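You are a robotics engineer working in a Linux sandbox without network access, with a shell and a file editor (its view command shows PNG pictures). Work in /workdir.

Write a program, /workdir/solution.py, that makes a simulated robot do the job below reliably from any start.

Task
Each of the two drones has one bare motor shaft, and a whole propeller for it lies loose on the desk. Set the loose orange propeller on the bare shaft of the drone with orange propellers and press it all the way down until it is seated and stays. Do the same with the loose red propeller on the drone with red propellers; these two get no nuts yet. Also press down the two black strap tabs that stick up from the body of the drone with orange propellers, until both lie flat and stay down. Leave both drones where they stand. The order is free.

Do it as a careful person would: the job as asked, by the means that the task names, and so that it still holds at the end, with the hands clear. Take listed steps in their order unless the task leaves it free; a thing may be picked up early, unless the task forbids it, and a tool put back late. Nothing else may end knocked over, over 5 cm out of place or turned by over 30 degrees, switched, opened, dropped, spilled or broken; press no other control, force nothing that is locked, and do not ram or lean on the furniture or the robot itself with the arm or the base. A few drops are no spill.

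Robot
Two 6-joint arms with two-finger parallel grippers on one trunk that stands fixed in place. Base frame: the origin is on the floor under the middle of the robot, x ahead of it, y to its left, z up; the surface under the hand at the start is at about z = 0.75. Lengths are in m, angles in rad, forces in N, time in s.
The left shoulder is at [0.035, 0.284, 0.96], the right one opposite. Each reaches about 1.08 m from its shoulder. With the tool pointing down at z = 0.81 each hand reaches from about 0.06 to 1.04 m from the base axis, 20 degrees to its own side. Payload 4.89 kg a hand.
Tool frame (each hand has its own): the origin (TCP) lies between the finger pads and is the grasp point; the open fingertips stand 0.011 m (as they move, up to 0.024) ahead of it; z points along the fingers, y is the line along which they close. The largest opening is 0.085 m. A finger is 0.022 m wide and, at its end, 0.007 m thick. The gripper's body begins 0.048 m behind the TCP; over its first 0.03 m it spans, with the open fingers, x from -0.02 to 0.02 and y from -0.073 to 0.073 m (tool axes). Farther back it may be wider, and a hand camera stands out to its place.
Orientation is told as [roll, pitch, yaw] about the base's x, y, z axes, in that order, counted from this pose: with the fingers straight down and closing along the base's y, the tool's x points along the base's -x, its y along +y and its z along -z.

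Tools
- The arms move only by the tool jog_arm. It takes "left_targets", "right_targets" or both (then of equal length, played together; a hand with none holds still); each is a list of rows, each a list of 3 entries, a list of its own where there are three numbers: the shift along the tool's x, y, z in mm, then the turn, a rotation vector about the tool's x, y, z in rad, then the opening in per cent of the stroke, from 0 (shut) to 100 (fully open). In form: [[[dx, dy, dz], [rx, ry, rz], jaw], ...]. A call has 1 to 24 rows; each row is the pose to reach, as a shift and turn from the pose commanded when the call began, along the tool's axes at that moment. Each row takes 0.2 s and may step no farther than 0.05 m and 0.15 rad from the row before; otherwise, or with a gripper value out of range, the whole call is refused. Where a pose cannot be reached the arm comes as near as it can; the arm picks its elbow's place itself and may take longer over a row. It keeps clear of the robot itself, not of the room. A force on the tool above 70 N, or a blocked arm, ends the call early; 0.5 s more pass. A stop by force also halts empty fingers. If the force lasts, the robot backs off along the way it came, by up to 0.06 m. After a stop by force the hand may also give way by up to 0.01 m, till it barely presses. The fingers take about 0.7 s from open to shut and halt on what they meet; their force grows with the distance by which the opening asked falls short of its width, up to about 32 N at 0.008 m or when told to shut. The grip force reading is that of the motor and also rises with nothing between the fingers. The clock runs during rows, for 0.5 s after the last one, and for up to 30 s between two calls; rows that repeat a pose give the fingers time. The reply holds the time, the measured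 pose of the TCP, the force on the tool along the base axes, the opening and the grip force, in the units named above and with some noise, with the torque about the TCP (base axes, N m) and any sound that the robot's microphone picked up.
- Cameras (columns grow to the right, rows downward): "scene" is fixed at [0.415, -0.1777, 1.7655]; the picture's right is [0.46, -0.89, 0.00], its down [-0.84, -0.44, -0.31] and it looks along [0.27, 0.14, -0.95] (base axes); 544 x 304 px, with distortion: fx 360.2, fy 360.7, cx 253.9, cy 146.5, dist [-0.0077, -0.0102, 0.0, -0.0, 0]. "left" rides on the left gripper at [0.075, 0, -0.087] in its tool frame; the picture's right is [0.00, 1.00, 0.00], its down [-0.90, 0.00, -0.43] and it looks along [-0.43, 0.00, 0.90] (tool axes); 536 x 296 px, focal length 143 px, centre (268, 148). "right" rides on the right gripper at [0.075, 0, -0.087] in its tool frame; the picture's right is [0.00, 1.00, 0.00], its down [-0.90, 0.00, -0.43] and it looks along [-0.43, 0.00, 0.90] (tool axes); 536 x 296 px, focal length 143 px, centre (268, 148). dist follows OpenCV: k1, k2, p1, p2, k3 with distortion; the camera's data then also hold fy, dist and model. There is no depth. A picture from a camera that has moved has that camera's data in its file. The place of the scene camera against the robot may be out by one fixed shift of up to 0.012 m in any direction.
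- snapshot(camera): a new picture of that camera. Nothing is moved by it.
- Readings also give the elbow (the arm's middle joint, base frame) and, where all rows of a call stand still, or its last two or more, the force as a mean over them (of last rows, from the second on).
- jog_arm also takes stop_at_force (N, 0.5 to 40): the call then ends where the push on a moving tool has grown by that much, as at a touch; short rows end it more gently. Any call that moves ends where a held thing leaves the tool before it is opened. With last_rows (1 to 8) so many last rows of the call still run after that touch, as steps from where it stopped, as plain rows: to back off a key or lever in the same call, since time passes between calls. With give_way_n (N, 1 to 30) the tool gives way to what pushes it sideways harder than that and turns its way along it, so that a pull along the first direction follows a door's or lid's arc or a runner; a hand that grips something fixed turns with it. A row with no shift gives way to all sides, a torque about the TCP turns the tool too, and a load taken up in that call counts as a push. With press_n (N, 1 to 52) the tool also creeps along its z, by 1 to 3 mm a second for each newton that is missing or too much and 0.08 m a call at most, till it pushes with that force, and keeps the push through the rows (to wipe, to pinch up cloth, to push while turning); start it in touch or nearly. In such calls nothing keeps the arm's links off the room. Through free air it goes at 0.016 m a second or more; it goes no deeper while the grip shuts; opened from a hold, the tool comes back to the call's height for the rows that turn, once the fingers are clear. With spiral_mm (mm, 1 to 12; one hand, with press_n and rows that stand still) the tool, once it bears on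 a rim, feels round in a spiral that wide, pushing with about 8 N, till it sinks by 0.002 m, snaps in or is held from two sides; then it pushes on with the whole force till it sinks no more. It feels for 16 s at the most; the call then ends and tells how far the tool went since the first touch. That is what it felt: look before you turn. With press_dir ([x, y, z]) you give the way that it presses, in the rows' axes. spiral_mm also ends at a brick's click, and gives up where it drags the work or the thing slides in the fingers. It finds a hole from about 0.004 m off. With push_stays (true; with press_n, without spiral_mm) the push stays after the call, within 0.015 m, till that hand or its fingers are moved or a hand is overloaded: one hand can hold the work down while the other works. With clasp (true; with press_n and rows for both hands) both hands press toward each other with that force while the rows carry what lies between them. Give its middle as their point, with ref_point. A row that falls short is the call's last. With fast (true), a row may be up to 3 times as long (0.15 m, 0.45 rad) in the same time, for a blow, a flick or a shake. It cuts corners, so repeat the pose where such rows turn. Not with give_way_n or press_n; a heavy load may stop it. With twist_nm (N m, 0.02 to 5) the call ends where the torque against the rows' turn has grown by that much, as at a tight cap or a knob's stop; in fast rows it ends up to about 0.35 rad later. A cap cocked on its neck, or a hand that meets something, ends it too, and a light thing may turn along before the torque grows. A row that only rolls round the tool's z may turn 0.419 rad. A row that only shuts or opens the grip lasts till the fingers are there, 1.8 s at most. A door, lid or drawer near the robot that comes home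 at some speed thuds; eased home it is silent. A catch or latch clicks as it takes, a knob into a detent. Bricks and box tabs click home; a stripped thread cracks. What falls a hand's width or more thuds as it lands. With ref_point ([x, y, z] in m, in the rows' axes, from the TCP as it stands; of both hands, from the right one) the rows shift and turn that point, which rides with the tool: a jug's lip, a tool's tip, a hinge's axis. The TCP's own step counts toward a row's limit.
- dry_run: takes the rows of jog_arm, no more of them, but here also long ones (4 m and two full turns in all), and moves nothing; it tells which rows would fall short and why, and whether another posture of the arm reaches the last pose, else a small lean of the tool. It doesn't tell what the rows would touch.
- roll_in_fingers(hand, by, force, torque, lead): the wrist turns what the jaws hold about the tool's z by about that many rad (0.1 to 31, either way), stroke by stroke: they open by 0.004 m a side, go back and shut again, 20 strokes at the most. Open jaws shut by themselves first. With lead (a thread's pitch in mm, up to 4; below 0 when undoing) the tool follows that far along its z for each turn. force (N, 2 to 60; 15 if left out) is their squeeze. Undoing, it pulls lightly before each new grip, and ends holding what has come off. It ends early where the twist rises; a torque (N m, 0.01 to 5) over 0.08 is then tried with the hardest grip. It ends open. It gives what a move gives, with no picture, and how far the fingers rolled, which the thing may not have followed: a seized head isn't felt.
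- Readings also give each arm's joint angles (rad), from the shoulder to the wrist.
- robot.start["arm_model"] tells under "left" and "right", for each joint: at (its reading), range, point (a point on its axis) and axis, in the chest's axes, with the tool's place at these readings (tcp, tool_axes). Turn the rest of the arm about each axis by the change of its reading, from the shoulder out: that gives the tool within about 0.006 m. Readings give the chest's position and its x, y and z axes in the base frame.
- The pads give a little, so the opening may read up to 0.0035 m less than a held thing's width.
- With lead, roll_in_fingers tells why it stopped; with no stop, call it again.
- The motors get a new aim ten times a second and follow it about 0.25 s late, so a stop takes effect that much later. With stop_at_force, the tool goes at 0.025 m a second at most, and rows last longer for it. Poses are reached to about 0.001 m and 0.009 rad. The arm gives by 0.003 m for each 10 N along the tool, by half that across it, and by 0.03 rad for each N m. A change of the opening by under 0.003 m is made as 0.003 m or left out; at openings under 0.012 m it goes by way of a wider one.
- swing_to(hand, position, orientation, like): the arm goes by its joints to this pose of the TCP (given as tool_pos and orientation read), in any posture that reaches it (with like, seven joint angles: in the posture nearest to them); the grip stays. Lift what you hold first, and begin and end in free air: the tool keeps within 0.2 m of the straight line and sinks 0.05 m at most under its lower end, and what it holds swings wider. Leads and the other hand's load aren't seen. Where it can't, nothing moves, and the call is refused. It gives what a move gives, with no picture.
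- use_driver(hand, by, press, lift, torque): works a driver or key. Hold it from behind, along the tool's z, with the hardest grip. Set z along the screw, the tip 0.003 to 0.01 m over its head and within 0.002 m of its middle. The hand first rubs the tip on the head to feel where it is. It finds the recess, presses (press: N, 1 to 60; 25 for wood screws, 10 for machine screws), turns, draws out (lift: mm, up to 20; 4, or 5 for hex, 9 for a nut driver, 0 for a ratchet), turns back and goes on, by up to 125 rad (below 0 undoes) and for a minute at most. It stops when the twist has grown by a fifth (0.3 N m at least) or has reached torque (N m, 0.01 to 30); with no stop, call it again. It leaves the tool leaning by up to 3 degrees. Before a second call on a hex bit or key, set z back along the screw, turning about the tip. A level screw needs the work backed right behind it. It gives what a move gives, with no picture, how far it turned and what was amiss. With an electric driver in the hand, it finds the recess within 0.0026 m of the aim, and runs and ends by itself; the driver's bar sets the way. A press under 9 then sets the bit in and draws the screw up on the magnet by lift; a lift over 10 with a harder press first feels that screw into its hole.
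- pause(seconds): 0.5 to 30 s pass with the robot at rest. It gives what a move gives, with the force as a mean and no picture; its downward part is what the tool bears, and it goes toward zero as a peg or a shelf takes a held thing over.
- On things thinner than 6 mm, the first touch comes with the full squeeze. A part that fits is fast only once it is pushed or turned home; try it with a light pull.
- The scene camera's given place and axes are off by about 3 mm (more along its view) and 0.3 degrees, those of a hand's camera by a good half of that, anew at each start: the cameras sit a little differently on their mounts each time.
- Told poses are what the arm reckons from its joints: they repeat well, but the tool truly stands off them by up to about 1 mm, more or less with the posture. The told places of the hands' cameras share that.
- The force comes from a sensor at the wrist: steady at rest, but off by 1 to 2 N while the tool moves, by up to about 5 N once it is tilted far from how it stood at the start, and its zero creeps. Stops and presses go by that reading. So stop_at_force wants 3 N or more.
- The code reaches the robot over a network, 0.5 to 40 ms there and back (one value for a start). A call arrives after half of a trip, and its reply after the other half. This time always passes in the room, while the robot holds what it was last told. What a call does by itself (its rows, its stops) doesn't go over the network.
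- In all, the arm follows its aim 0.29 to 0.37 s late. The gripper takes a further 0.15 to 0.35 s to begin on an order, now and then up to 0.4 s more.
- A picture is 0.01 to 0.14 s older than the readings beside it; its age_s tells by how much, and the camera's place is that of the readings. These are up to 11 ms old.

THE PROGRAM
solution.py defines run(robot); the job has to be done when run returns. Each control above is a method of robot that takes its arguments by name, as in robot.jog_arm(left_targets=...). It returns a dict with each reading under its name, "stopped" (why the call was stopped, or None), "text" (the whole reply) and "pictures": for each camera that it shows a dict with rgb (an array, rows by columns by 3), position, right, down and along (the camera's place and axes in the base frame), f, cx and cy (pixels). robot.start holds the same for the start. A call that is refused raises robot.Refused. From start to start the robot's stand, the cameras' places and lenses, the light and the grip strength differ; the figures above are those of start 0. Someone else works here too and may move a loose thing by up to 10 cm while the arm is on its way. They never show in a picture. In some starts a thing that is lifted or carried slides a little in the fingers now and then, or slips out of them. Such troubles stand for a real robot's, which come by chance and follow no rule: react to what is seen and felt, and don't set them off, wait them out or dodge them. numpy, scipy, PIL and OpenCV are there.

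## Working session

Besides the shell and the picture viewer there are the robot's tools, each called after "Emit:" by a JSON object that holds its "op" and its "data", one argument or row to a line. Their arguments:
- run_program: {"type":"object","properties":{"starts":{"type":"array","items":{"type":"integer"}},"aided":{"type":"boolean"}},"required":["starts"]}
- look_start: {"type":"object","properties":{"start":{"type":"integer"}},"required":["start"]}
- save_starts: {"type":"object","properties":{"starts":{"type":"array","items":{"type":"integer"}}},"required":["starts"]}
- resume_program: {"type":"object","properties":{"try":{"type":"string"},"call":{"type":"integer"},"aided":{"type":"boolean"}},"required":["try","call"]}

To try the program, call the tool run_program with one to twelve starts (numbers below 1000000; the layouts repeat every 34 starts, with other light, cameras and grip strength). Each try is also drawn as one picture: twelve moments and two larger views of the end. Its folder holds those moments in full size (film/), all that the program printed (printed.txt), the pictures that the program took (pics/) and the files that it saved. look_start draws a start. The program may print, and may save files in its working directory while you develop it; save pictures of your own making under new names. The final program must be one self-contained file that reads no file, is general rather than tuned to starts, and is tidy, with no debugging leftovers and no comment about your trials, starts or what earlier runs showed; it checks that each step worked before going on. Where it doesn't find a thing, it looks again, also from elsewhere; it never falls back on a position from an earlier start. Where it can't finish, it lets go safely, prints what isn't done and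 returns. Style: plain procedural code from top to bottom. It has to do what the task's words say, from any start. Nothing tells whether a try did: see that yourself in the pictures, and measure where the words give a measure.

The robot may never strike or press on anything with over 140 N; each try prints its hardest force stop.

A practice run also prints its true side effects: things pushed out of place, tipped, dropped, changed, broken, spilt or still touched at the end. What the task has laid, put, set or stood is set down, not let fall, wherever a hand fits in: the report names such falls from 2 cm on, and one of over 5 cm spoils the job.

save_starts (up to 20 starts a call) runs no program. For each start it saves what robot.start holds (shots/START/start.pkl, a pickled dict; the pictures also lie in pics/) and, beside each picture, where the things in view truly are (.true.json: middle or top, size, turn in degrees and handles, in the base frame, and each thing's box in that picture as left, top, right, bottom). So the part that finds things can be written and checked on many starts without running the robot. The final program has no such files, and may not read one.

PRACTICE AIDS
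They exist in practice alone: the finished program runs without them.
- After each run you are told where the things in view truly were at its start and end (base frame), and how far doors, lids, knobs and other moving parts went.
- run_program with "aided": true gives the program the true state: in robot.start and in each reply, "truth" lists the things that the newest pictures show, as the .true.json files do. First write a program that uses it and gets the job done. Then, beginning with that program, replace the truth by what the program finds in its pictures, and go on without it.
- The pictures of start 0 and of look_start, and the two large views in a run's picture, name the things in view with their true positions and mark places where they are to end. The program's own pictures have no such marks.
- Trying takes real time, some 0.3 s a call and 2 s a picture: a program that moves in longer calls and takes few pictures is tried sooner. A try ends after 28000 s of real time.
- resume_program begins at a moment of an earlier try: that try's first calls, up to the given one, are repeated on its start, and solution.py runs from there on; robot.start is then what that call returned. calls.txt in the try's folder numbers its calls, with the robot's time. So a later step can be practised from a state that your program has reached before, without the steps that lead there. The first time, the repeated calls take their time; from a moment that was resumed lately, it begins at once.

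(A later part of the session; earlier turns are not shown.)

```bash
cd /workdir && sed -n 420,861p sol.py
```

```text
        rise_to(arm, TRAVEL_HEIGHT)
        arm.opening = 100.0
        move_to(arm, [0.58, 0.45 if arm.side == 'left' else -0.45, DESK + 0.28], 0.0)
        arm.parked = True


def arm_for(arms, place):
    """The arm on this place's side, with the other one out of its way."""
    side, other = ('left', 'right') if place[1] > 0 else ('right', 'left')
    park(arms[other])
    return arms[side]


def look(arm):
    return arm.robot.snapshot(camera=arm.side)['pictures'][arm.side]


def look_down(arm, place, camera_height, yaw=0.0, pitch=0.09):
    """A picture taken with the hand's camera straight above a place, or as near to that as the arm reaches."""
    position = at_height(place, camera_height) - tool_axes([0, pitch, yaw]) @ CAMERA
    arm.opening = 100.0
    travel_to(arm, position - overreach(position, yaw, pitch), yaw, pitch)
    return look(arm)


# ---------------------------------------------------------------- finding

def examine_drone(arm, pose):
    """What a view from above tells about the drone near this pose, or None if there is none."""
    for _ in range(3):
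        picture = look_down(arm, pose, DESK + 0.30, wrapped(pose[2], np.pi))
        near = [found for found, score in drones_in(picture) if score > 0.3 and apart(found, pose) < 0.13]
        if not near:
            return None
        aim, pose = pose, near[0]
        if apart(pose, aim) < 0.015:
            break
    seen = [propellers_at(picture, motor[None], MOUNTED_HEIGHT, 1)[0] for motor in motor_places(pose, MOUNTED_HEIGHT)]
    scores = np.array([score for _, score in seen])
    log('  drone', np.round(pose, 4), np.round(scores, 2)) #DEV
    if np.sum(scores > 0.45) < 2:
        return None
    mounted = [propeller for propeller, score in seen if score > 0.45]
    colour = blade_colour(picture, placed(mounted, BLADES + MOUNTED_HEIGHT * UP))
    return SimpleNamespace(pose=pose, colour=colour, mounted=scores, raised=raised_tabs(picture, pose))


def find_drone(arms, colour, drones):
    """Looks for the drone with propellers of this colour, first where it was last seen, and notes it in drones."""
    if colour in drones:
        last = drones.pop(colour)
        drone = examine_drone(arm_for(arms, last.pose), last.pose)
        if drone:
            drones[drone.colour] = drone
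    for place in LOOKOUTS:
        if colour in drones:
            break
        for pose, score in drones_in(look_down(arm_for(arms, place), place, DESK + 0.35)):
            if score > 0.3 and colour not in drones and all(apart(pose, known.pose) > 0.1 for known in drones.values()):
                drone = examine_drone(arm_for(arms, pose), pose)
                if drone:
                    drones[drone.colour] = drone
    return drones.get(colour)


def site_of(drones, colour, bare):
    """A drone's bare motor and what stands round it."""
    pose = drones[colour].pose
    motor = motor_places(pose, SHAFT_TIP)[bare]
    motors = np.concatenate([motor_places(drone.pose, MOUNTED_HEIGHT) for drone in drones.values()])
    other_motors = motors[apart(motors, motor) > 0.01]
    circles = np.concatenate([*(placed(drone.pose, FRAME) for drone in drones.values()),
                              other_motors * [1, 1, 0] + BLADE_LENGTH * UP])
    outward = pose[2] + np.sign(MOTORS[bare, 1]) * np.pi / 2
    yaw = min(wrapped(outward + np.radians([-45, 0, 45])), key=lambda angle: strain(motor, angle))
    return SimpleNamespace(colour=colour, motor=motor, other_motors=other_motors, circles=circles,
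                           outward=outward, yaw=yaw)


def clearance(places, site):
    """How far places are, on the level, from the drones and the sweep of their mounted propellers."""
    return np.min(apart(np.asarray(places)[..., None, :], site.circles) - site.circles[:, 2], -1)


def lies_free(pose, site):
    return clearance(pose, site) > BLADE_LENGTH + 0.005


def examine_propeller(arm, place, site):
    """The pose in space of the loose propeller if it is near this place, however it lies, or None."""
    pictures = [look_down(arm, place[:2] + np.array(aside), DESK + 0.26)
                for aside in ([0.02, 0], [-0.06, -0.07], [-0.06, 0.07])]
    pose, score = tilted_propeller_in(pictures, place, site.other_motors)
    colours = [blade_colour(picture, tilted(pose[None], BLADES)) for picture in pictures]
    log('  tilted', np.round(pose[:3], 3), round(np.degrees(np.linalg.norm(pose[3:5]))), round(score, 2), colours.count(site.colour)) #DEV
    return pose if score > 0.53 and colours.count(site.colour) >= 2 else None


def find_propeller(arms, site, near):
    """The pose in space of the loose propeller, or None."""
    suspects = [site.motor + 0.02 * heading(site.outward)]
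    for place in [near, *sorted(LOOKOUTS, key=lambda lookout: apart(lookout, near))]:
        poses = loose_propellers_in(look_down(arm_for(arms, place), place, DESK + 0.33), site.colour, site.other_motors)
        for x, y, angle in poses:
            if lies_free((x, y), site):
                return np.array([x, y, LOOSE_HEIGHT, 0.0, 0.0, angle])
        for suspect in poses[:1] + suspects:
            pose = examine_propeller(arm_for(arms, suspect), suspect, site)
            if pose is not None:
                return pose
        suspects = []
    return None


# ---------------------------------------------------------------- the strap tabs

def press_tab(arm, pose, name):
    """Folds a tab over with the shut fingers, coming from outside, and presses it onto its strap."""
    u, v = TABS[name]
    yaw = wrapped(pose[2], np.pi)
    outside, over, onto = placed(pose, [(u, np.sign(v) * 0.095, STRAP_TOP + 0.008), (u, v, STRAP_TOP + 0.008),
                                        (u, v, STRAP_TOP - 0.015)]) + FINGERTIP * UP
    arm.opening = 0.0
    if not travel_to(arm, outside, yaw, stop_at_force=5):
        move_to(arm, over, yaw, step=0.008, stop_at_force=12)
        move_to(arm, onto, yaw, step=0.003, stop_at_force=6)
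    log('  pressed', name, reading(arm, 'tool_pos'), 'click' in arm.state['text']) #DEV
    rise_to(arm, TRAVEL_HEIGHT)


def press_tabs(arms, drones):
    """Presses the orange drone's tabs until a fresh look shows none of them raised."""
    for presses_left in (3, 2, 1, 0):
        drone = find_drone(arms, 'orange', drones)
        if not (drone and drone.raised and presses_left):
            return
        for name in drone.raised:
            press_tab(arm_for(arms, drone.pose), drone.pose, name)


# ---------------------------------------------------------------- the propellers

def holds_hub(arm):
    return HELD_WIDTH[0] < reading(arm, 'grip_width') < HELD_WIDTH[1]


def grasps(pose, site):
    """The ways to take a propeller's hub with one blade between the fingers: first those with room, then the nearest.

    The hand leans over the gap across from that blade (blade = -1), which holds best, or over the blade itself (1).
    """
    ways = []
    for sixth in range(6):
        yaw, blade = wrapped(pose[5] + sixth * np.pi / 3 + TWIST[site.colour]), (-1) ** sixth
        half_widths = [(-0.017 + 0.006 * blade, 0.015), (0.005, 0.024), (0.03, 0.03), (0.06, 0.0)]
        outline = [(ahead, side * half_width, 0.0) for side in (-1, 1) for ahead, half_width in half_widths]
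        room = clearance(placed([pose[0], pose[1], yaw], outline), site).min()
        if abs(yaw) < 2.7:
            ways.append(SimpleNamespace(yaw=yaw, blade=blade, room=room))
    return sorted(ways, key=lambda way: strain(pose, way.yaw) + 300 * max(0.0, 0.02 - way.room))


def hub_of(arm, grip):
    position, axes = tool_pose(arm)
    return position + axes @ grip


def held_hole(arm, picture, grip):
    """Where the hole of the held hub is now, or None if the hub has left its place in the fingers."""
    return hole_in(picture, hub_of(arm, grip), 0.003) if holds_hub(arm) else None


def let_go(arm):
    set_fingers(arm, max(arm.opening, 24))
    rise_to(arm, TRAVEL_HEIGHT)


def pinch_hub(arm, pose, grasp, needs_hole):
    """Shuts the leaning fingers' corner on a loose propeller's hub; gives the height of what it lies on, or None.

    The hand steers by the hub's hole. Unless it needs that, it keeps to the pose where the hole does not show.
    """
    yaw, ahead = grasp.yaw, heading(grasp.yaw)
    beside_blade = 0.013 * grasp.blade * ahead
    arm.opening = 28.0
    if travel_to(arm, *leaning_at(pose[:3] + beside_blade + 0.024 * UP, yaw), stop_at_force=5):
        return None
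    hole = hole_in(look(arm), pose[:3], 0.008)
    if hole is None and needs_hole:
        return None
    hub = pose[:3] if hole is None else hole
    touched = move_to(arm, *leaning_at(at_height(hub + beside_blade, DESK - 0.008), yaw), step=0.003, stop_at_force=4)
    floor = corner_of(arm)[2]
    hole = hole_in(look(arm), at_height(hub, floor + HUB_HALF_HEIGHT), 0.004)
    log('  floor', floor) #DEV
    if not touched or floor > DESK + 0.009 or hole is None and needs_hole:
        return None
    hub = hub if hole is None else hole
    set_fingers(arm, 20)
    # Fingers that already squeeze the blade would push the propeller along instead of sliding to its hub.
    if reading(arm, 'grip_force') < 5:
        move_to(arm, *leaning_at(at_height(hub + 0.001 * ahead, floor + 0.002), yaw), step=0.002)
    else: log('  early squeeze', reading(arm, 'grip_width'), reading(arm, 'grip_force')) #DEV
    set_fingers(arm, 13)
    if reading(arm, 'grip_force') < 10:
        set_fingers(arm, 9)
    return floor


def pick_up(arm, pose, grasp):
    """Lifts a propeller that lies flat by its hub; gives where its hole is in the tool's frame, or None."""
    floor = pinch_hub(arm, pose, grasp, needs_hole=True)
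    if floor is not None and holds_hub(arm):
        position, axes = tool_pose(arm)
        expected = at_height(corner_of(arm) + 0.003 * heading(grasp.yaw), floor + HUB_HALF_HEIGHT)
        shift(arm, 0.012 * UP, 0.006)
        hole = held_hole(arm, look(arm), axes.T @ (expected - position))
        if hole is not None:
            lifted, axes = tool_pose(arm)
            log('  held', np.round(1000 * (hole - corner_of(arm)) @ np.array([heading(grasp.yaw), UP]).T, 1), reading(arm, 'grip_width'), reading(arm, 'grip_force')) #DEV
            return axes.T @ (hole - lifted)
        move_to(arm, position, grasp.yaw, LEAN, step=0.005, stop_at_force=4)
    log('  no hold', floor, reading(arm, 'grip_width'), reading(arm, 'grip_force')) #DEV
    let_go(arm)
    return None


def carry(arm, position, yaw, pitch, drones):
    """Takes the held propeller to a pose, only as high up as the drones on the way ask for."""
    way = np.linspace(reading(arm, 'tool_pos'), position, 20)
    crosses = any(apart(way, drone.pose).min() < 0.095 for drone in drones.values())
    height = leaning_at((STRAP_TOP + 0.03 if crosses else SHAFT_TIP + 0.013) * UP, yaw)[0][2]
    return (rise_to(arm, height) or cross_to(arm, at_height(position, height), yaw, pitch)
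            or move_to(arm, position, yaw, pitch))


def put_down(arm, place, yaw, drones):
    """Sets the propeller down with its hub at a place, if the fingers still hold it."""
    if reading(arm, 'grip_force') > 5:
        position = leaning_at(at_height(place, DESK - 0.002), yaw)[0]
        if not carry(arm, position + 0.025 * UP, yaw, LEAN, drones):
            move_to(arm, position, yaw, LEAN, step=0.005, stop_at_force=3)
    let_go(arm)


def hub_depth(arm, grip):
    """How far the held hub's underside is below the tip of a shaft."""
    return SHAFT_TIP + HUB_HALF_HEIGHT - hub_of(arm, grip)[2]


def peering_at(shaft, yaw):
    """The tool's position, yaw and pitch from which the camera sees a shaft past the held hub."""
    return shaft + 0.15 * UP - tool_axes([0, PEER, yaw]) @ CAMERA, yaw, PEER


def hover_over(arm, tip, grip, yaw):
    """Brings the held hub just above a shaft's tip and tells why it did not get there, if so."""
    aim = tip + (0.002 + HUB_HALF_HEIGHT) * UP
    stopped = move_to(arm, aim + 0.001 * UP - tool_axes([0, LEAN, yaw]) @ grip, yaw, LEAN)
    for _ in range(LANDINGS):
        log('    land', np.round(1000 * (aim - hub_of(arm, grip)), 2)) #DEV
        if stopped or apart(aim, hub_of(arm, grip)) < 0.0003:
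            break
        # The arm ignores very small steps, so the correction rides on a hop.
        step = 0.6 * (aim - hub_of(arm, grip))
        stopped = jog(arm, np.array([step + 0.003 * UP, step]) @ tool_pose(arm)[1])
    return stopped


def thread_onto(arm, shaft, grip, yaw):
    """Lowers the held hub over the shaft that the hand peers at, and tells whether it went on."""
    for misses in range(PROBES):
        picture = look(arm)
        hole, tip = held_hole(arm, picture, grip), tip_in(picture, shaft)
        if hole is None or tip is None:
            return False
        position, axes = tool_pose(arm)
        grip = axes.T @ (hole - position)
        # Each miss moves the aim farther along a spiral round the tip, in case the camera sits a little off.
        if hover_over(arm, tip + 0.00015 * (np.sqrt(misses) * heading(2.4 * misses) - heading(yaw)), grip, yaw):
            return False
        before = hub_of(arm, grip) #DEV
        shift(arm, (hub_depth(arm, grip) - 0.011) * UP, 0.0012, stop_at_force=3)
        log('  probe', arm.side, 'depth %.1f' % (1000 * hub_depth(arm, grip)), hub_depth(arm, grip) > 0.008, np.round(1000 * np.array([heading(yaw), heading(yaw + np.pi / 2)]) @ (before - tip), 2), 'snap' in arm.state['text']) #DEV
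        # A hub that misses rocks the drone, so it has to go deeper than that.
        if hub_depth(arm, grip) > 0.008:
            return held_hole(arm, look(arm), grip) is not None
        if shift(arm, (hub_depth(arm, grip) + 0.007) * UP, 0.004) or move_to(arm, *peering_at(shaft, yaw)):
            return False
    return False


def press_home(arm):
    """Presses straight down, harder if need be, and tells whether something was heard to snap home."""
    for force in (20, 30):
        if 'snap' not in arm.state['text']:
            jog(arm, np.zeros((4, 3)), press_n=force, press_dir=(-UP @ tool_pose(arm)[1]).tolist())
            log('  press', force, 'corner %.1f' % (1000 * (corner_of(arm)[2] - SHAFT_TIP)), 'snap' in arm.state['text'], reading(arm, 'grip_width')) #DEV
    return 'snap' in arm.state['text']


def press_with_fingertips(arm, hub, yaw):
    """Presses on a hub above a motor with a fingertip on either side; gives 'seated', 'threaded' or 'loose'."""
    hole = hole_in(look_down(arm, hub, SHAFT_TIP + 0.15, yaw, LEAN), hub, 0.005)
    arm.opening = 10.0
    found = 'loose'
    if hole is not None and not travel_to(arm, at_height(hole, SHAFT_TIP + 0.015 + FINGERTIP), yaw):
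        touched = move_to(arm, at_height(hole, MOUNTED_HEIGHT - 0.01 + FINGERTIP), yaw, step=0.003, stop_at_force=4)
        log('  fingertips', np.round(hole - hub, 4), reading(arm, 'tool_pos')[2] - FINGERTIP, reading(arm, 'grip_width')) #DEV
        if touched and reading(arm, 'tool_pos')[2] - FINGERTIP < SHAFT_TIP:
            found = 'seated' if press_home(arm) else 'threaded'
    rise_to(arm, TRAVEL_HEIGHT)
    return found


def move_by_hub(arm, pose, grasp, place, site, drones):
    """Draws a propeller that lies against a drone away from it and sets it down at a place."""
    if pinch_hub(arm, pose, grasp, needs_hole=False) is not None:
        log('  by hub', round(grasp.yaw, 2), grasp.blade, round(grasp.room, 3), reading(arm, 'grip_width'), reading(arm, 'grip_force'), reading(arm, 'force')) #DEV
        ways = 0.04 * heading(np.arange(16) * np.pi / 8)
        away = ways[np.argmax(clearance(pose[:3] + ways, site))]
        if reading(arm, 'grip_width') > 0.01 and not shift(arm, away + 0.012 * UP, 0.005, stop_at_force=3):
            put_down(arm, place, grasp.yaw, drones)
            return
    log('  by hub failed', round(grasp.yaw, 2), grasp.blade, round(grasp.room, 3), corner_of(arm)[2], (arm.state['stopped'] or '')[:50]) #DEV
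    let_go(arm)


def move_by_blade(arm, pose, place, site):
    """Pinches the freest blade of a propeller that is caught on a drone and sets the propeller down at a place."""
    blades = tilted(pose[None], BLADES).reshape(3, -1, 3)[:, -2]
    ways = (blades - pose[:3]) * [1, 1, 0]
    ways /= np.linalg.norm(ways, axis=1, keepdims=True)
    room = np.minimum(clearance(blades, site), 0.03)
    best = np.argmax(room + 0.012 * ways @ heading(site.outward) - 0.3 * blades[:, 2])
    blade, yaw = blades[best], wrapped(np.arctan2(ways[best, 1], ways[best, 0]), np.pi)
    arm.opening = 32.0
    if not travel_to(arm, blade + (0.025 + FINGERTIP) * UP, yaw, stop_at_force=4):
        move_to(arm, blade + (FINGERTIP - 0.016) * UP, yaw, step=0.003, stop_at_force=3)
        set_fingers(arm, 8)
        if reading(arm, 'grip_force') < 10:
            set_fingers(arm, 0)
        log('  blade', np.round(blade, 3), 'taken', reading(arm, 'tool_pos')[2], reading(arm, 'grip_width'), reading(arm, 'force'), reading(arm, 'grip_force')) #DEV
        # A blade that is not held by its edges rolls in the fingers, and then another one hangs down.
        hanging = 0.0 if reading(arm, 'grip_width') > 0.012 else 0.055
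        lifted = reading(arm, 'tool_pos') + (SHAFT_TIP + 0.01 - DESK + hanging) * UP
        above = lifted + (place[:3] - pose[:3]) * [1, 1, 0]
        if not (move_to(arm, lifted, yaw, step=0.005, stop_at_force=3)
                or move_to(arm, above, yaw, step=0.01, stop_at_force=3)):
            move_to(arm, at_height(above, DESK + FINGERTIP), yaw, step=0.005, stop_at_force=3)
        log('  set down', reading(arm, 'tool_pos'), reading(arm, 'grip_width'), (arm.state['stopped'] or '')[30:50]) #DEV
        set_fingers(arm, 32)
    rise_to(arm, TRAVEL_HEIGHT)


def move_clear(arm, pose, place, site, drones, failures):
    """Moves a propeller from beside or on top of a drone to a free place, by its hub if the hand can get at that."""
    roomy = [grasp for grasp in grasps(pose, site) if grasp.room > 0.002]
    if roomy and pose[2] < DESK + 0.025 and failures % 4 < 3:
        move_by_hub(arm, pose, roomy[failures % len(roomy)], place, site, drones)
    else:
        move_by_blade(arm, pose, place, site)


def fit_propeller(arms, colour, drones):
    """Tells whether the loose propeller of this colour was heard to snap home and is then seen on its motor."""
    bare = pose = free_place = None
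    failures, snapped = 0, False
    for _ in range(ATTEMPTS):
        drone = find_drone(arms, colour, drones)
        if not drone:
            return False
        if snapped and drone.mounted[bare] > 0.35:
            return True
        if free_place is None:
            bare = np.argmin(drone.mounted)
        site = site_of(drones, colour, bare)
        last_seen, pose = pose, find_propeller(arms, site, site.motor if free_place is None else free_place)
        log('  propeller', colour, None if pose is None else np.round(pose, 3)) #DEV
        if pose is None:
            continue
        failures = failures + 1 if last_seen is not None and apart(pose, last_seen) < 0.015 else 0
        arm = arm_for(arms, (pose[:3] + site.motor) / 2)

        # A propeller that was left on its shaft only needs the press, and is never pulled at.
        if apart(pose, site.motor) < 0.005 and tilt_of(pose) < 0.4:
            found = press_with_fingertips(arm, at_height(site.motor, pose[2]), site.yaw)
            if found == 'threaded' and (snapped or failures >= 2):
                return snapped
            snapped = snapped or found == 'seated'
            if found != 'loose' or snapped or failures < 2:
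                continue
        snapped = False
        if not lies_free(pose, site):
            known = free_place is not None and lies_free(free_place, site)
            place = free_place if known else site.motor + 0.16 * heading(site.outward)
            move_clear(arm, pose, place, site, drones, failures)
            continue

        shaft = motor_in(look_down(arm, site.motor, SHAFT_TIP + 0.15, site.yaw, LEAN), site.motor)
        if shaft is None:
            continue
        choices = [grasp for grasp in grasps(pose, site) if grasp.blade < 0]
        grasp = choices[failures // 2 % len(choices)]
        grip = pick_up(arm, pose, grasp)
        if grip is None:
            continue
        free_place = pose if free_place is None else free_place
        if DROPS: drop(arm, shaft + (0.007 + HUB_HALF_HEIGHT) * UP - tool_axes([0, LEAN, site.yaw]) @ grip, site.yaw, drones, pose, grip, colour); continue #DEV
        if carry(arm, *peering_at(shaft, site.yaw), drones) or not thread_onto(arm, shaft, grip, site.yaw):
            put_down(arm, free_place, grasp.yaw, drones)
            continue
        snapped = press_home(arm)
        let_go(arm)
    return False


# ---------------------------------------------------------------- the job

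def run(robot):
    arms = {side: SimpleNamespace(robot=robot, side=side, state=robot.start, opening=100.0, parked=False)
            for side in ('left', 'right')}
    drones, seated = {}, {'orange': False, 'red': False}
    try:
        find_drone(arms, 'red', drones)
        press_tabs(arms, drones)
        for colour in seated:
            seated[colour] = fit_propeller(arms, colour, drones)
        press_tabs(arms, drones)
    except robot.Refused as refusal:
        print('A move was refused:', refusal)
        for arm in arms.values():
            if arm.opening < 20:
                shift(arm, (DESK - corner_of(arm)[2]) * UP, 0.015, stop_at_force=3)
            let_go(arm)
    for arm in arms.values():
        park(arm)

    missing = [f'the {colour} propeller is not seated' for colour in seated if not seated[colour]]
    raised = drones['orange'].raised if 'orange' in drones else TABS
    missing += [f'the {name} tab is not seen lying flat' for name in raised]
    print('Not done: ' + ', '.join(missing) if missing else 'Both propellers are seated and both tabs lie flat.')
```

```bash
cd /workdir && cat e202.py mk.sh fin.sh sheet.py; diff final_v7.py <(grep -v '#DEV' sol.py)
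```

```text
ATTEMPTS = 30
NAME = {'orange': AMBER, 'red': RED}
MOT = {'orange': 'amber drone nose port motor', 'red': 'red drone nose starboard motor'}
class Done(Exception): pass
CUR = {'watch': False}
def drop(arm, over, yaw, drones, pose, grip, colour):
    d = DROPS.pop(0)
    if d is None:
        put_down(arm, pose, reading(arm, 'orientation')[2], drones); raise Done
    shaft = at_height(over + tool_axes([0, LEAN, yaw]) @ grip, SHAFT_TIP)
    fwd = shaft - pose[:3]; fwd[2] = 0; fwd /= np.linalg.norm(fwd)
    if carry(arm, *peering_at(shaft + d[0] * fwd + d[1] * np.cross(UP, fwd), yaw), drones): log('REAL SLIP')
    set_fingers(arm, 24); rise_to(arm, TRAVEL_HEIGHT)
    look(arm); log('DROP', d, colour, tru(NAME[colour]))
_jog = jog
def jog(arm, shifts, turns=None, **options):
    s = _jog(arm, shifts, turns, **options)
    if CUR['watch']:
        import sys
        f = sys._getframe(1)
        while f.f_code.co_name not in ('move_by_blade', 'move_by_hub', 'move_clear'): f = f.f_back
        if reading(arm, 'tool_pos')[2] < TRAVEL_HEIGHT - 0.005 or CUR['m'] is None:
            look(arm); m = np.array(tru(MOT[CUR['colour']])[0])
            moved = 0 if CUR['m'] is None else 1000 * apart(m, CUR['m']); CUR['m'] = m
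            log('     %s:%d z %.3f w %.4f %s' % (f.f_code.co_name, f.f_lineno, reading(arm, 'tool_pos')[2], reading(arm, 'grip_width'), 'STOP' if s else ''), tru(NAME[CUR['colour']]), 'MOVED %.0f' % moved if moved > 1.9 else '')
    return s
_mc = move_clear
def move_clear(arm, pose, place, site, drones, failures):
    CUR.update(watch=True, m=None, colour=site.colour); log('RESCUE')
    _mc(arm, pose, place, site, drones, failures)
    CUR['watch'] = False
_fd = find_drone
def find_drone(arms, colour, drones):
    old = drones[colour].pose if colour in drones else None
    d = _fd(arms, colour, drones)
    if d and old is not None and (apart(d.pose, old) > 0.004 or abs(d.pose[2] - old[2]) > 0.04): log('  DRONE MOVED', np.round(d.pose - old, 3))
    return d
def run(robot):
    arms = setup(robot); drones = {}
    rng = np.random.default_rng(int(abs(robot.start['left_tool_pos'][0]) * 1e6) + int(robot.start['pictures']['left']['rgb'].sum()))
    find_drone(arms, 'orange', drones); find_drone(arms, 'red', drones)
    for colour in ('orange', 'red'):
        DROPS[:] = [(round(rng.uniform(-0.012, 0.02), 3), round(rng.uniform(-0.006, 0.006), 3)) for _ in range(4)] + [None]
        try: print(colour, fit_propeller(arms, colour, drones), len(DROPS))
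        except Done: print(colour, 'all rescued')
    for arm in arms.values(): park(arm)
#!/bin/bash
# solution = sol.py without run() + experiment
python - "$1" <<'P'
import sys
s=open('/workdir/sol.py').read(); s=s[:s.index('def run(robot)')]
open('/workdir/solution.py','w').write(s+open('/workdir/dev.py').read()+open('/workdir/'+sys.argv[1]).read())
P
#!/bin/bash
grep -v '#DEV' /workdir/sol.py > /workdir/solution.py
python -c "import ast;ast.parse(open('/workdir/solution.py').read())"
import glob,os,sys
from PIL import Image,ImageDraw
def sheet(d,out,W=200,H=150,cols=8):
    fs=sorted(f for f in glob.glob(f'{d}/pics/*.png') if not os.path.basename(f).startswith('000'))
    rows=(len(fs)+cols-1)//cols
    sh=Image.new('RGB',(cols*W,rows*H))
    for i,f in enumerate(fs):
        im=Image.open(f).convert('RGB').crop((268-120,30,268+120,210)).resize((W,H))
        ImageDraw.Draw(im).text((2,2),os.path.basename(f)[:-4],fill=(255,255,0))
        sh.paste(im,((i%cols)*W,(i//cols)*H))
    sh.save(out)
for a in sys.argv[1:]:
    d=sorted(glob.glob(f'runs/*_start{a}'))[-1]
    sheet(d,f'sheet_{a}.png')
606,607c606,609
<     arm.opening = 20.0
<     move_to(arm, *leaning_at(at_height(hub + 0.001 * ahead, floor + 0.002), yaw), step=0.002)
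---
>     set_fingers(arm, 20)
>     # Fingers that already squeeze the blade would push the propeller along instead of sliding to its hub.
>     if reading(arm, 'grip_force') < 5:
>         move_to(arm, *leaning_at(at_height(hub + 0.001 * ahead, floor + 0.002), yaw), step=0.002)
738,739c740,743
<         lifted = reading(arm, 'tool_pos') + 0.03 * UP
<         above = at_height(place[:2] + (blade - pose[:3])[:2], lifted[2] + 0.02)
---
>         # A blade that is not held by its edges rolls in the fingers, and then another one hangs down.
>         hanging = 0.0 if reading(arm, 'grip_width') > 0.012 else 0.055
>         lifted = reading(arm, 'tool_pos') + (SHAFT_TIP + 0.01 - DESK + hanging) * UP
>         above = lifted + (place[:3] - pose[:3]) * [1, 1, 0]
785c789,790
<             place = site.motor + 0.16 * heading(site.outward) if free_place is None else free_place
---
>             known = free_place is not None and lies_free(free_place, site)
>             place = free_place if known else site.motor + 0.16 * heading(site.outward)
```

```bash
cd /workdir && awk '/DROP \(0.016, 0.004\) red/{f=1} f' runs/065_start2/log.txt | head -130
```

```text
DROP (0.016, 0.004) red ([0.743, 0.159, 0.758], -50.0, 9, [0.742, 0.774])
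  detour [0.7147 0.1422 0.9298] [0.8636 0.1034 0.9566] -0.1670329251994329
  drone [ 0.816   0.1074 -0.1708] [0.85 0.14 0.8  0.96]
  tab nose 7.1052856
  tab tail 37.23014
  tilted [0.742 0.168 0.75 ] 41 0.67 3
  propeller red [ 0.742  0.168  0.75  -0.703 -0.129 -0.588]
RESCUE
     move_by_blade:757 z 0.901 w 0.0274  ([0.743, 0.159, 0.758], -50.0, 9, [0.742, 0.774]) 
     move_by_blade:757 z 0.817 w 0.0274 STOP ([0.743, 0.159, 0.758], -50.0, 5, [0.749, 0.768]) 
  drone [ 0.8154  0.1076 -0.1783] [0.85 0.11 0.25 0.96]
  tab nose 17.976822
  tab tail 53.97931
  tilted [0.74  0.172 0.758] 17 0.65 3
  propeller red [ 0.74   0.172  0.758  0.25  -0.148 -0.512]
RESCUE
     move_by_blade:757 z 0.900 w 0.0277  ([0.743, 0.159, 0.758], -50.0, 9, [0.743, 0.773]) 
     move_by_blade:757 z 0.795 w 0.0277  ([0.743, 0.159, 0.758], -50.0, 9, [0.743, 0.773]) 
     move_by_blade:758 z 0.779 w 0.0277 STOP ([0.743, 0.159, 0.758], -50.0, 9, [0.743, 0.773]) 
     move_by_blade:759 z 0.781 w 0.0065  ([0.742, 0.161, 0.763], -49.0, 10, [0.746, 0.78]) 
  blade [0.7   0.149 0.745] taken 0.7815 0.0065 [-0.1 -0.4  6.8] 13.3
     move_by_blade:767 z 0.891 w 0.0004  ([0.74, 0.166, 0.875], -26.0, 74, [0.814, 0.937]) MOVED 10
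     move_by_blade:768 z 0.894 w 0.0004  ([0.768, 0.371, 0.878], -27.0, 73, [0.817, 0.939]) 
     move_by_blade:769 z 0.791 w 0.0004 STOP ([0.766, 0.367, 0.787], -87.0, 69, [0.725, 0.849]) 
  set down [0.7295 0.3541 0.7915] 0.0004  the force on the to
     move_by_blade:771 z 0.791 w 0.0266  ([0.782, 0.347, 0.754], -64.0, 0, [0.75, 0.758]) 
  drone [ 0.8177  0.1094 -0.2693] [0.84 0.17 0.88 0.96]
  tab nose 5.799446
  tab tail 43.60374
  DRONE MOVED [ 0.002  0.002 -0.091]
  propeller red [0.784 0.359 0.756 0.    0.    1.263]
  shaft [776.6 214.3 797.5] 0.63
  floor 0.7500346580993179
  held [0.4 2.3] 0.0137 20.8
DROP (0.009, -0.002) red ([0.744, 0.173, 0.758], -59.0, 10, [0.742, 0.775])
  detour [0.6875 0.1754 0.9134] [0.8618 0.0997 0.9566] -0.2692993877991494
  drone [ 0.8173  0.1093 -0.2768] [0.83 0.14 0.91 0.97]
  tab nose 29.774063
  tab tail 42.043304
  tilted [0.743 0.185 0.759] 13 0.74 3
  propeller red [ 0.743  0.185  0.759  0.182 -0.139 -0.716]
RESCUE
     move_by_hub:737 z 0.900 w 0.0241  ([0.744, 0.173, 0.758], -59.0, 10, [0.742, 0.775]) 
     move_by_hub:737 z 0.809 w 0.0241  ([0.744, 0.173, 0.758], -59.0, 10, [0.742, 0.775]) 
     move_by_hub:737 z 0.780 w 0.0241 STOP ([0.744, 0.173, 0.758], -59.0, 10, [0.742, 0.775]) 
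  floor 0.7549215314857746
     move_by_hub:737 z 0.781 w 0.0169  ([0.746, 0.171, 0.758], -57.0, 9, [0.742, 0.775]) 
     move_by_hub:737 z 0.783 w 0.0169  ([0.749, 0.174, 0.758], -56.0, 10, [0.741, 0.776]) 
     move_by_hub:737 z 0.783 w 0.0130  ([0.749, 0.176, 0.758], -57.0, 11, [0.741, 0.776]) 
  by hub -2.55 1 0.009 0.013 16.7 [-0.9 -0.5  2.3]
     move_by_hub:741 z 0.783 w 0.0108 STOP ([0.751, 0.177, 0.759], -58.0, 11, [0.74, 0.777]) 
  by hub failed -2.55 1 0.009 0.7577479241766464 stopped in row 2 (left hand): the force on the too
     move_by_hub:745 z 0.783 w 0.0202  ([0.751, 0.178, 0.759], -58.0, 11, [0.74, 0.777]) 
  drone [ 0.819   0.1106 -0.2993] [0.83 0.16 0.92 0.96]
  tab nose 21.798767
  tab tail 46.231926
  tilted [0.75  0.19  0.762] 14 0.7 3
  propeller red [ 0.75   0.19   0.762  0.115 -0.222 -0.675]
RESCUE
     move_by_hub:737 z 0.900 w 0.0241  ([0.751, 0.178, 0.759], -58.0, 11, [0.74, 0.777]) 
     move_by_hub:737 z 0.811 w 0.0241  ([0.751, 0.178, 0.759], -58.0, 11, [0.74, 0.777]) 
     move_by_hub:737 z 0.780 w 0.0241 STOP ([0.751, 0.178, 0.759], -58.0, 11, [0.74, 0.777]) 
  floor 0.7547480357838523
     move_by_hub:737 z 0.780 w 0.0173  ([0.753, 0.176, 0.759], -56.0, 11, [0.74, 0.777]) 
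     move_by_hub:737 z 0.782 w 0.0173  ([0.757, 0.18, 0.759], -58.0, 12, [0.739, 0.778]) MOVED 4
  STOP stopped in row 4 (left hand): the held thing left the tool; the commanded pose is now the measured one [0.7452 0.1819 0.7908] 0.0112
     move_by_hub:737 z 0.791 w 0.0112 STOP ([0.758, 0.181, 0.763], -58.0, 27, [0.725, 0.801]) MOVED 3
     move_by_hub:737 z 0.790 w 0.0079  ([0.759, 0.181, 0.763], -57.0, 28, [0.725, 0.802]) 
  by hub -2.51 1 0.005 0.0079 0.5 [-0.8 -0.6  3.2]
  by hub failed -2.51 1 0.005 0.7649150438970687 
     move_by_hub:745 z 0.789 w 0.0202  ([0.759, 0.182, 0.763], -57.0, 27, [0.725, 0.801]) 
  drone [ 0.8542  0.1095 -0.4326] [0.99 0.26 0.75 0.94]
  tab nose 50.440002
  tab tail 11.983276
  DRONE MOVED [ 0.035 -0.001 -0.133]
  tilted [0.837 0.155 0.819] 73 0.56 2
  propeller red [ 0.837  0.155  0.819 -0.434  1.199 -0.931]
RESCUE
     move_by_blade:757 z 0.900 w 0.0274  ([0.844, 0.141, 0.811], -60.0, 87, [0.747, 0.875]) 
     move_by_blade:757 z 0.878 w 0.0274 STOP ([0.844, 0.141, 0.812], -61.0, 87, [0.747, 0.876]) 
  drone [ 0.8547  0.1091 -0.4363] [0.98 0.28 0.7  0.95]
  tab nose 31.306282
  tab tail 9.242966
  tilted [0.837 0.155 0.82 ] 74 0.57 2
  propeller red [ 0.837  0.155  0.82  -0.45   1.216 -0.92 ]
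RESCUE
     move_by_blade:757 z 0.899 w 0.0274  ([0.845, 0.141, 0.811], -60.0, 87, [0.748, 0.875]) 
     move_by_blade:757 z 0.878 w 0.0274 STOP ([0.845, 0.141, 0.811], -60.0, 86, [0.747, 0.875]) 
  drone [ 0.8555  0.1093 -0.4401] [0.48 0.18 0.74 0.93]
  tab nose 16.961945
  tab tail 14.336334
  tilted [0.839 0.153 0.817] 80 0.6 2
  propeller red [ 0.839  0.153  0.817 -0.445  1.329  1.009]
RESCUE
     move_by_blade:757 z 0.900 w 0.0274  ([0.845, 0.141, 0.811], -60.0, 87, [0.748, 0.875]) 
     move_by_blade:757 z 0.877 w 0.0274 STOP ([0.845, 0.141, 0.811], -61.0, 86, [0.747, 0.875]) 
  drone [ 0.8542  0.1081 -0.4401] [0.98 0.21 0.71 0.94]
  tab nose 19.215775
  tab tail 15.721535
  tilted [0.84  0.15  0.813] 81 0.59 2
  propeller red [ 0.84   0.15   0.813 -0.412  1.351  0.969]
RESCUE
     move_by_blade:757 z 0.900 w 0.0266  ([0.845, 0.141, 0.811], -60.0, 87, [0.748, 0.875]) 
     move_by_blade:757 z 0.874 w 0.0266 STOP ([0.845, 0.141, 0.811], -61.0, 86, [0.747, 0.875]) 
  drone [ 0.8551  0.1095 -0.4363] [0.46 0.2  0.72 0.93]
  tab nose 44.139732
  tab tail 12.090836
  tilted [0.837 0.155 0.82 ] 74 0.55 2
  propeller red [ 0.837  0.155  0.82  -0.442  1.215 -0.927]
RESCUE
     move_by_blade:757 z 0.900 w 0.0274  ([0.845, 0.141, 0.811], -61.0, 87, [0.748, 0.875]) 
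     move_by_blade:757 z 0.878 w 0.0277 STOP ([0.845, 0.141, 0.811], -61.0, 86, [0.747, 0.875]) 
  drone [ 0.8555  0.1081 -0.4438] [0.99 0.29 0.74 0.95]
  tab nose 20.270798
  tab tail 13.285194
  tilted [0.837 0.154 0.819] 74 0.57 2
  propeller red [ 0.837  0.154  0.819 -0.431  1.211 -0.929]
RESCUE
     move_by_blade:757 z 0.900 w 0.0274  ([0.845, 0.14, 0.811], -61.0, 87, [0.748, 0.875]) 
     move_by_blade:757 z 0.878 w 0.0274 STOP ([0.844, 0.14, 0.811], -61.0, 87, [0.748, 0.875]) 
  drone [ 0.8555  0.1074 -0.4438] [0.98 0.22 0.74 0.94]
  tab nose 25.200348
  tab tail 23.879982
  tilted [0.84  0.153 0.817] 80 0.57 2
  propeller red [ 0.84   0.153  0.817 -0.434  1.331 -1.108]
RESCUE
     move_by_blade:757 z 0.900 w 0.0277  ([0.845, 0.14, 0.811], -61.0, 87, [0.747, 0.875]) 
     move_by_blade:757 z 0.876 w 0.0277 STOP ([0.845, 0.14, 0.811], -61.0, 86, [0.747, 0.876]) 
  drone [ 0.8562  0.1087 -0.4401] [0.45 0.22 0.76 0.92]
  tab nose 22.541817
```

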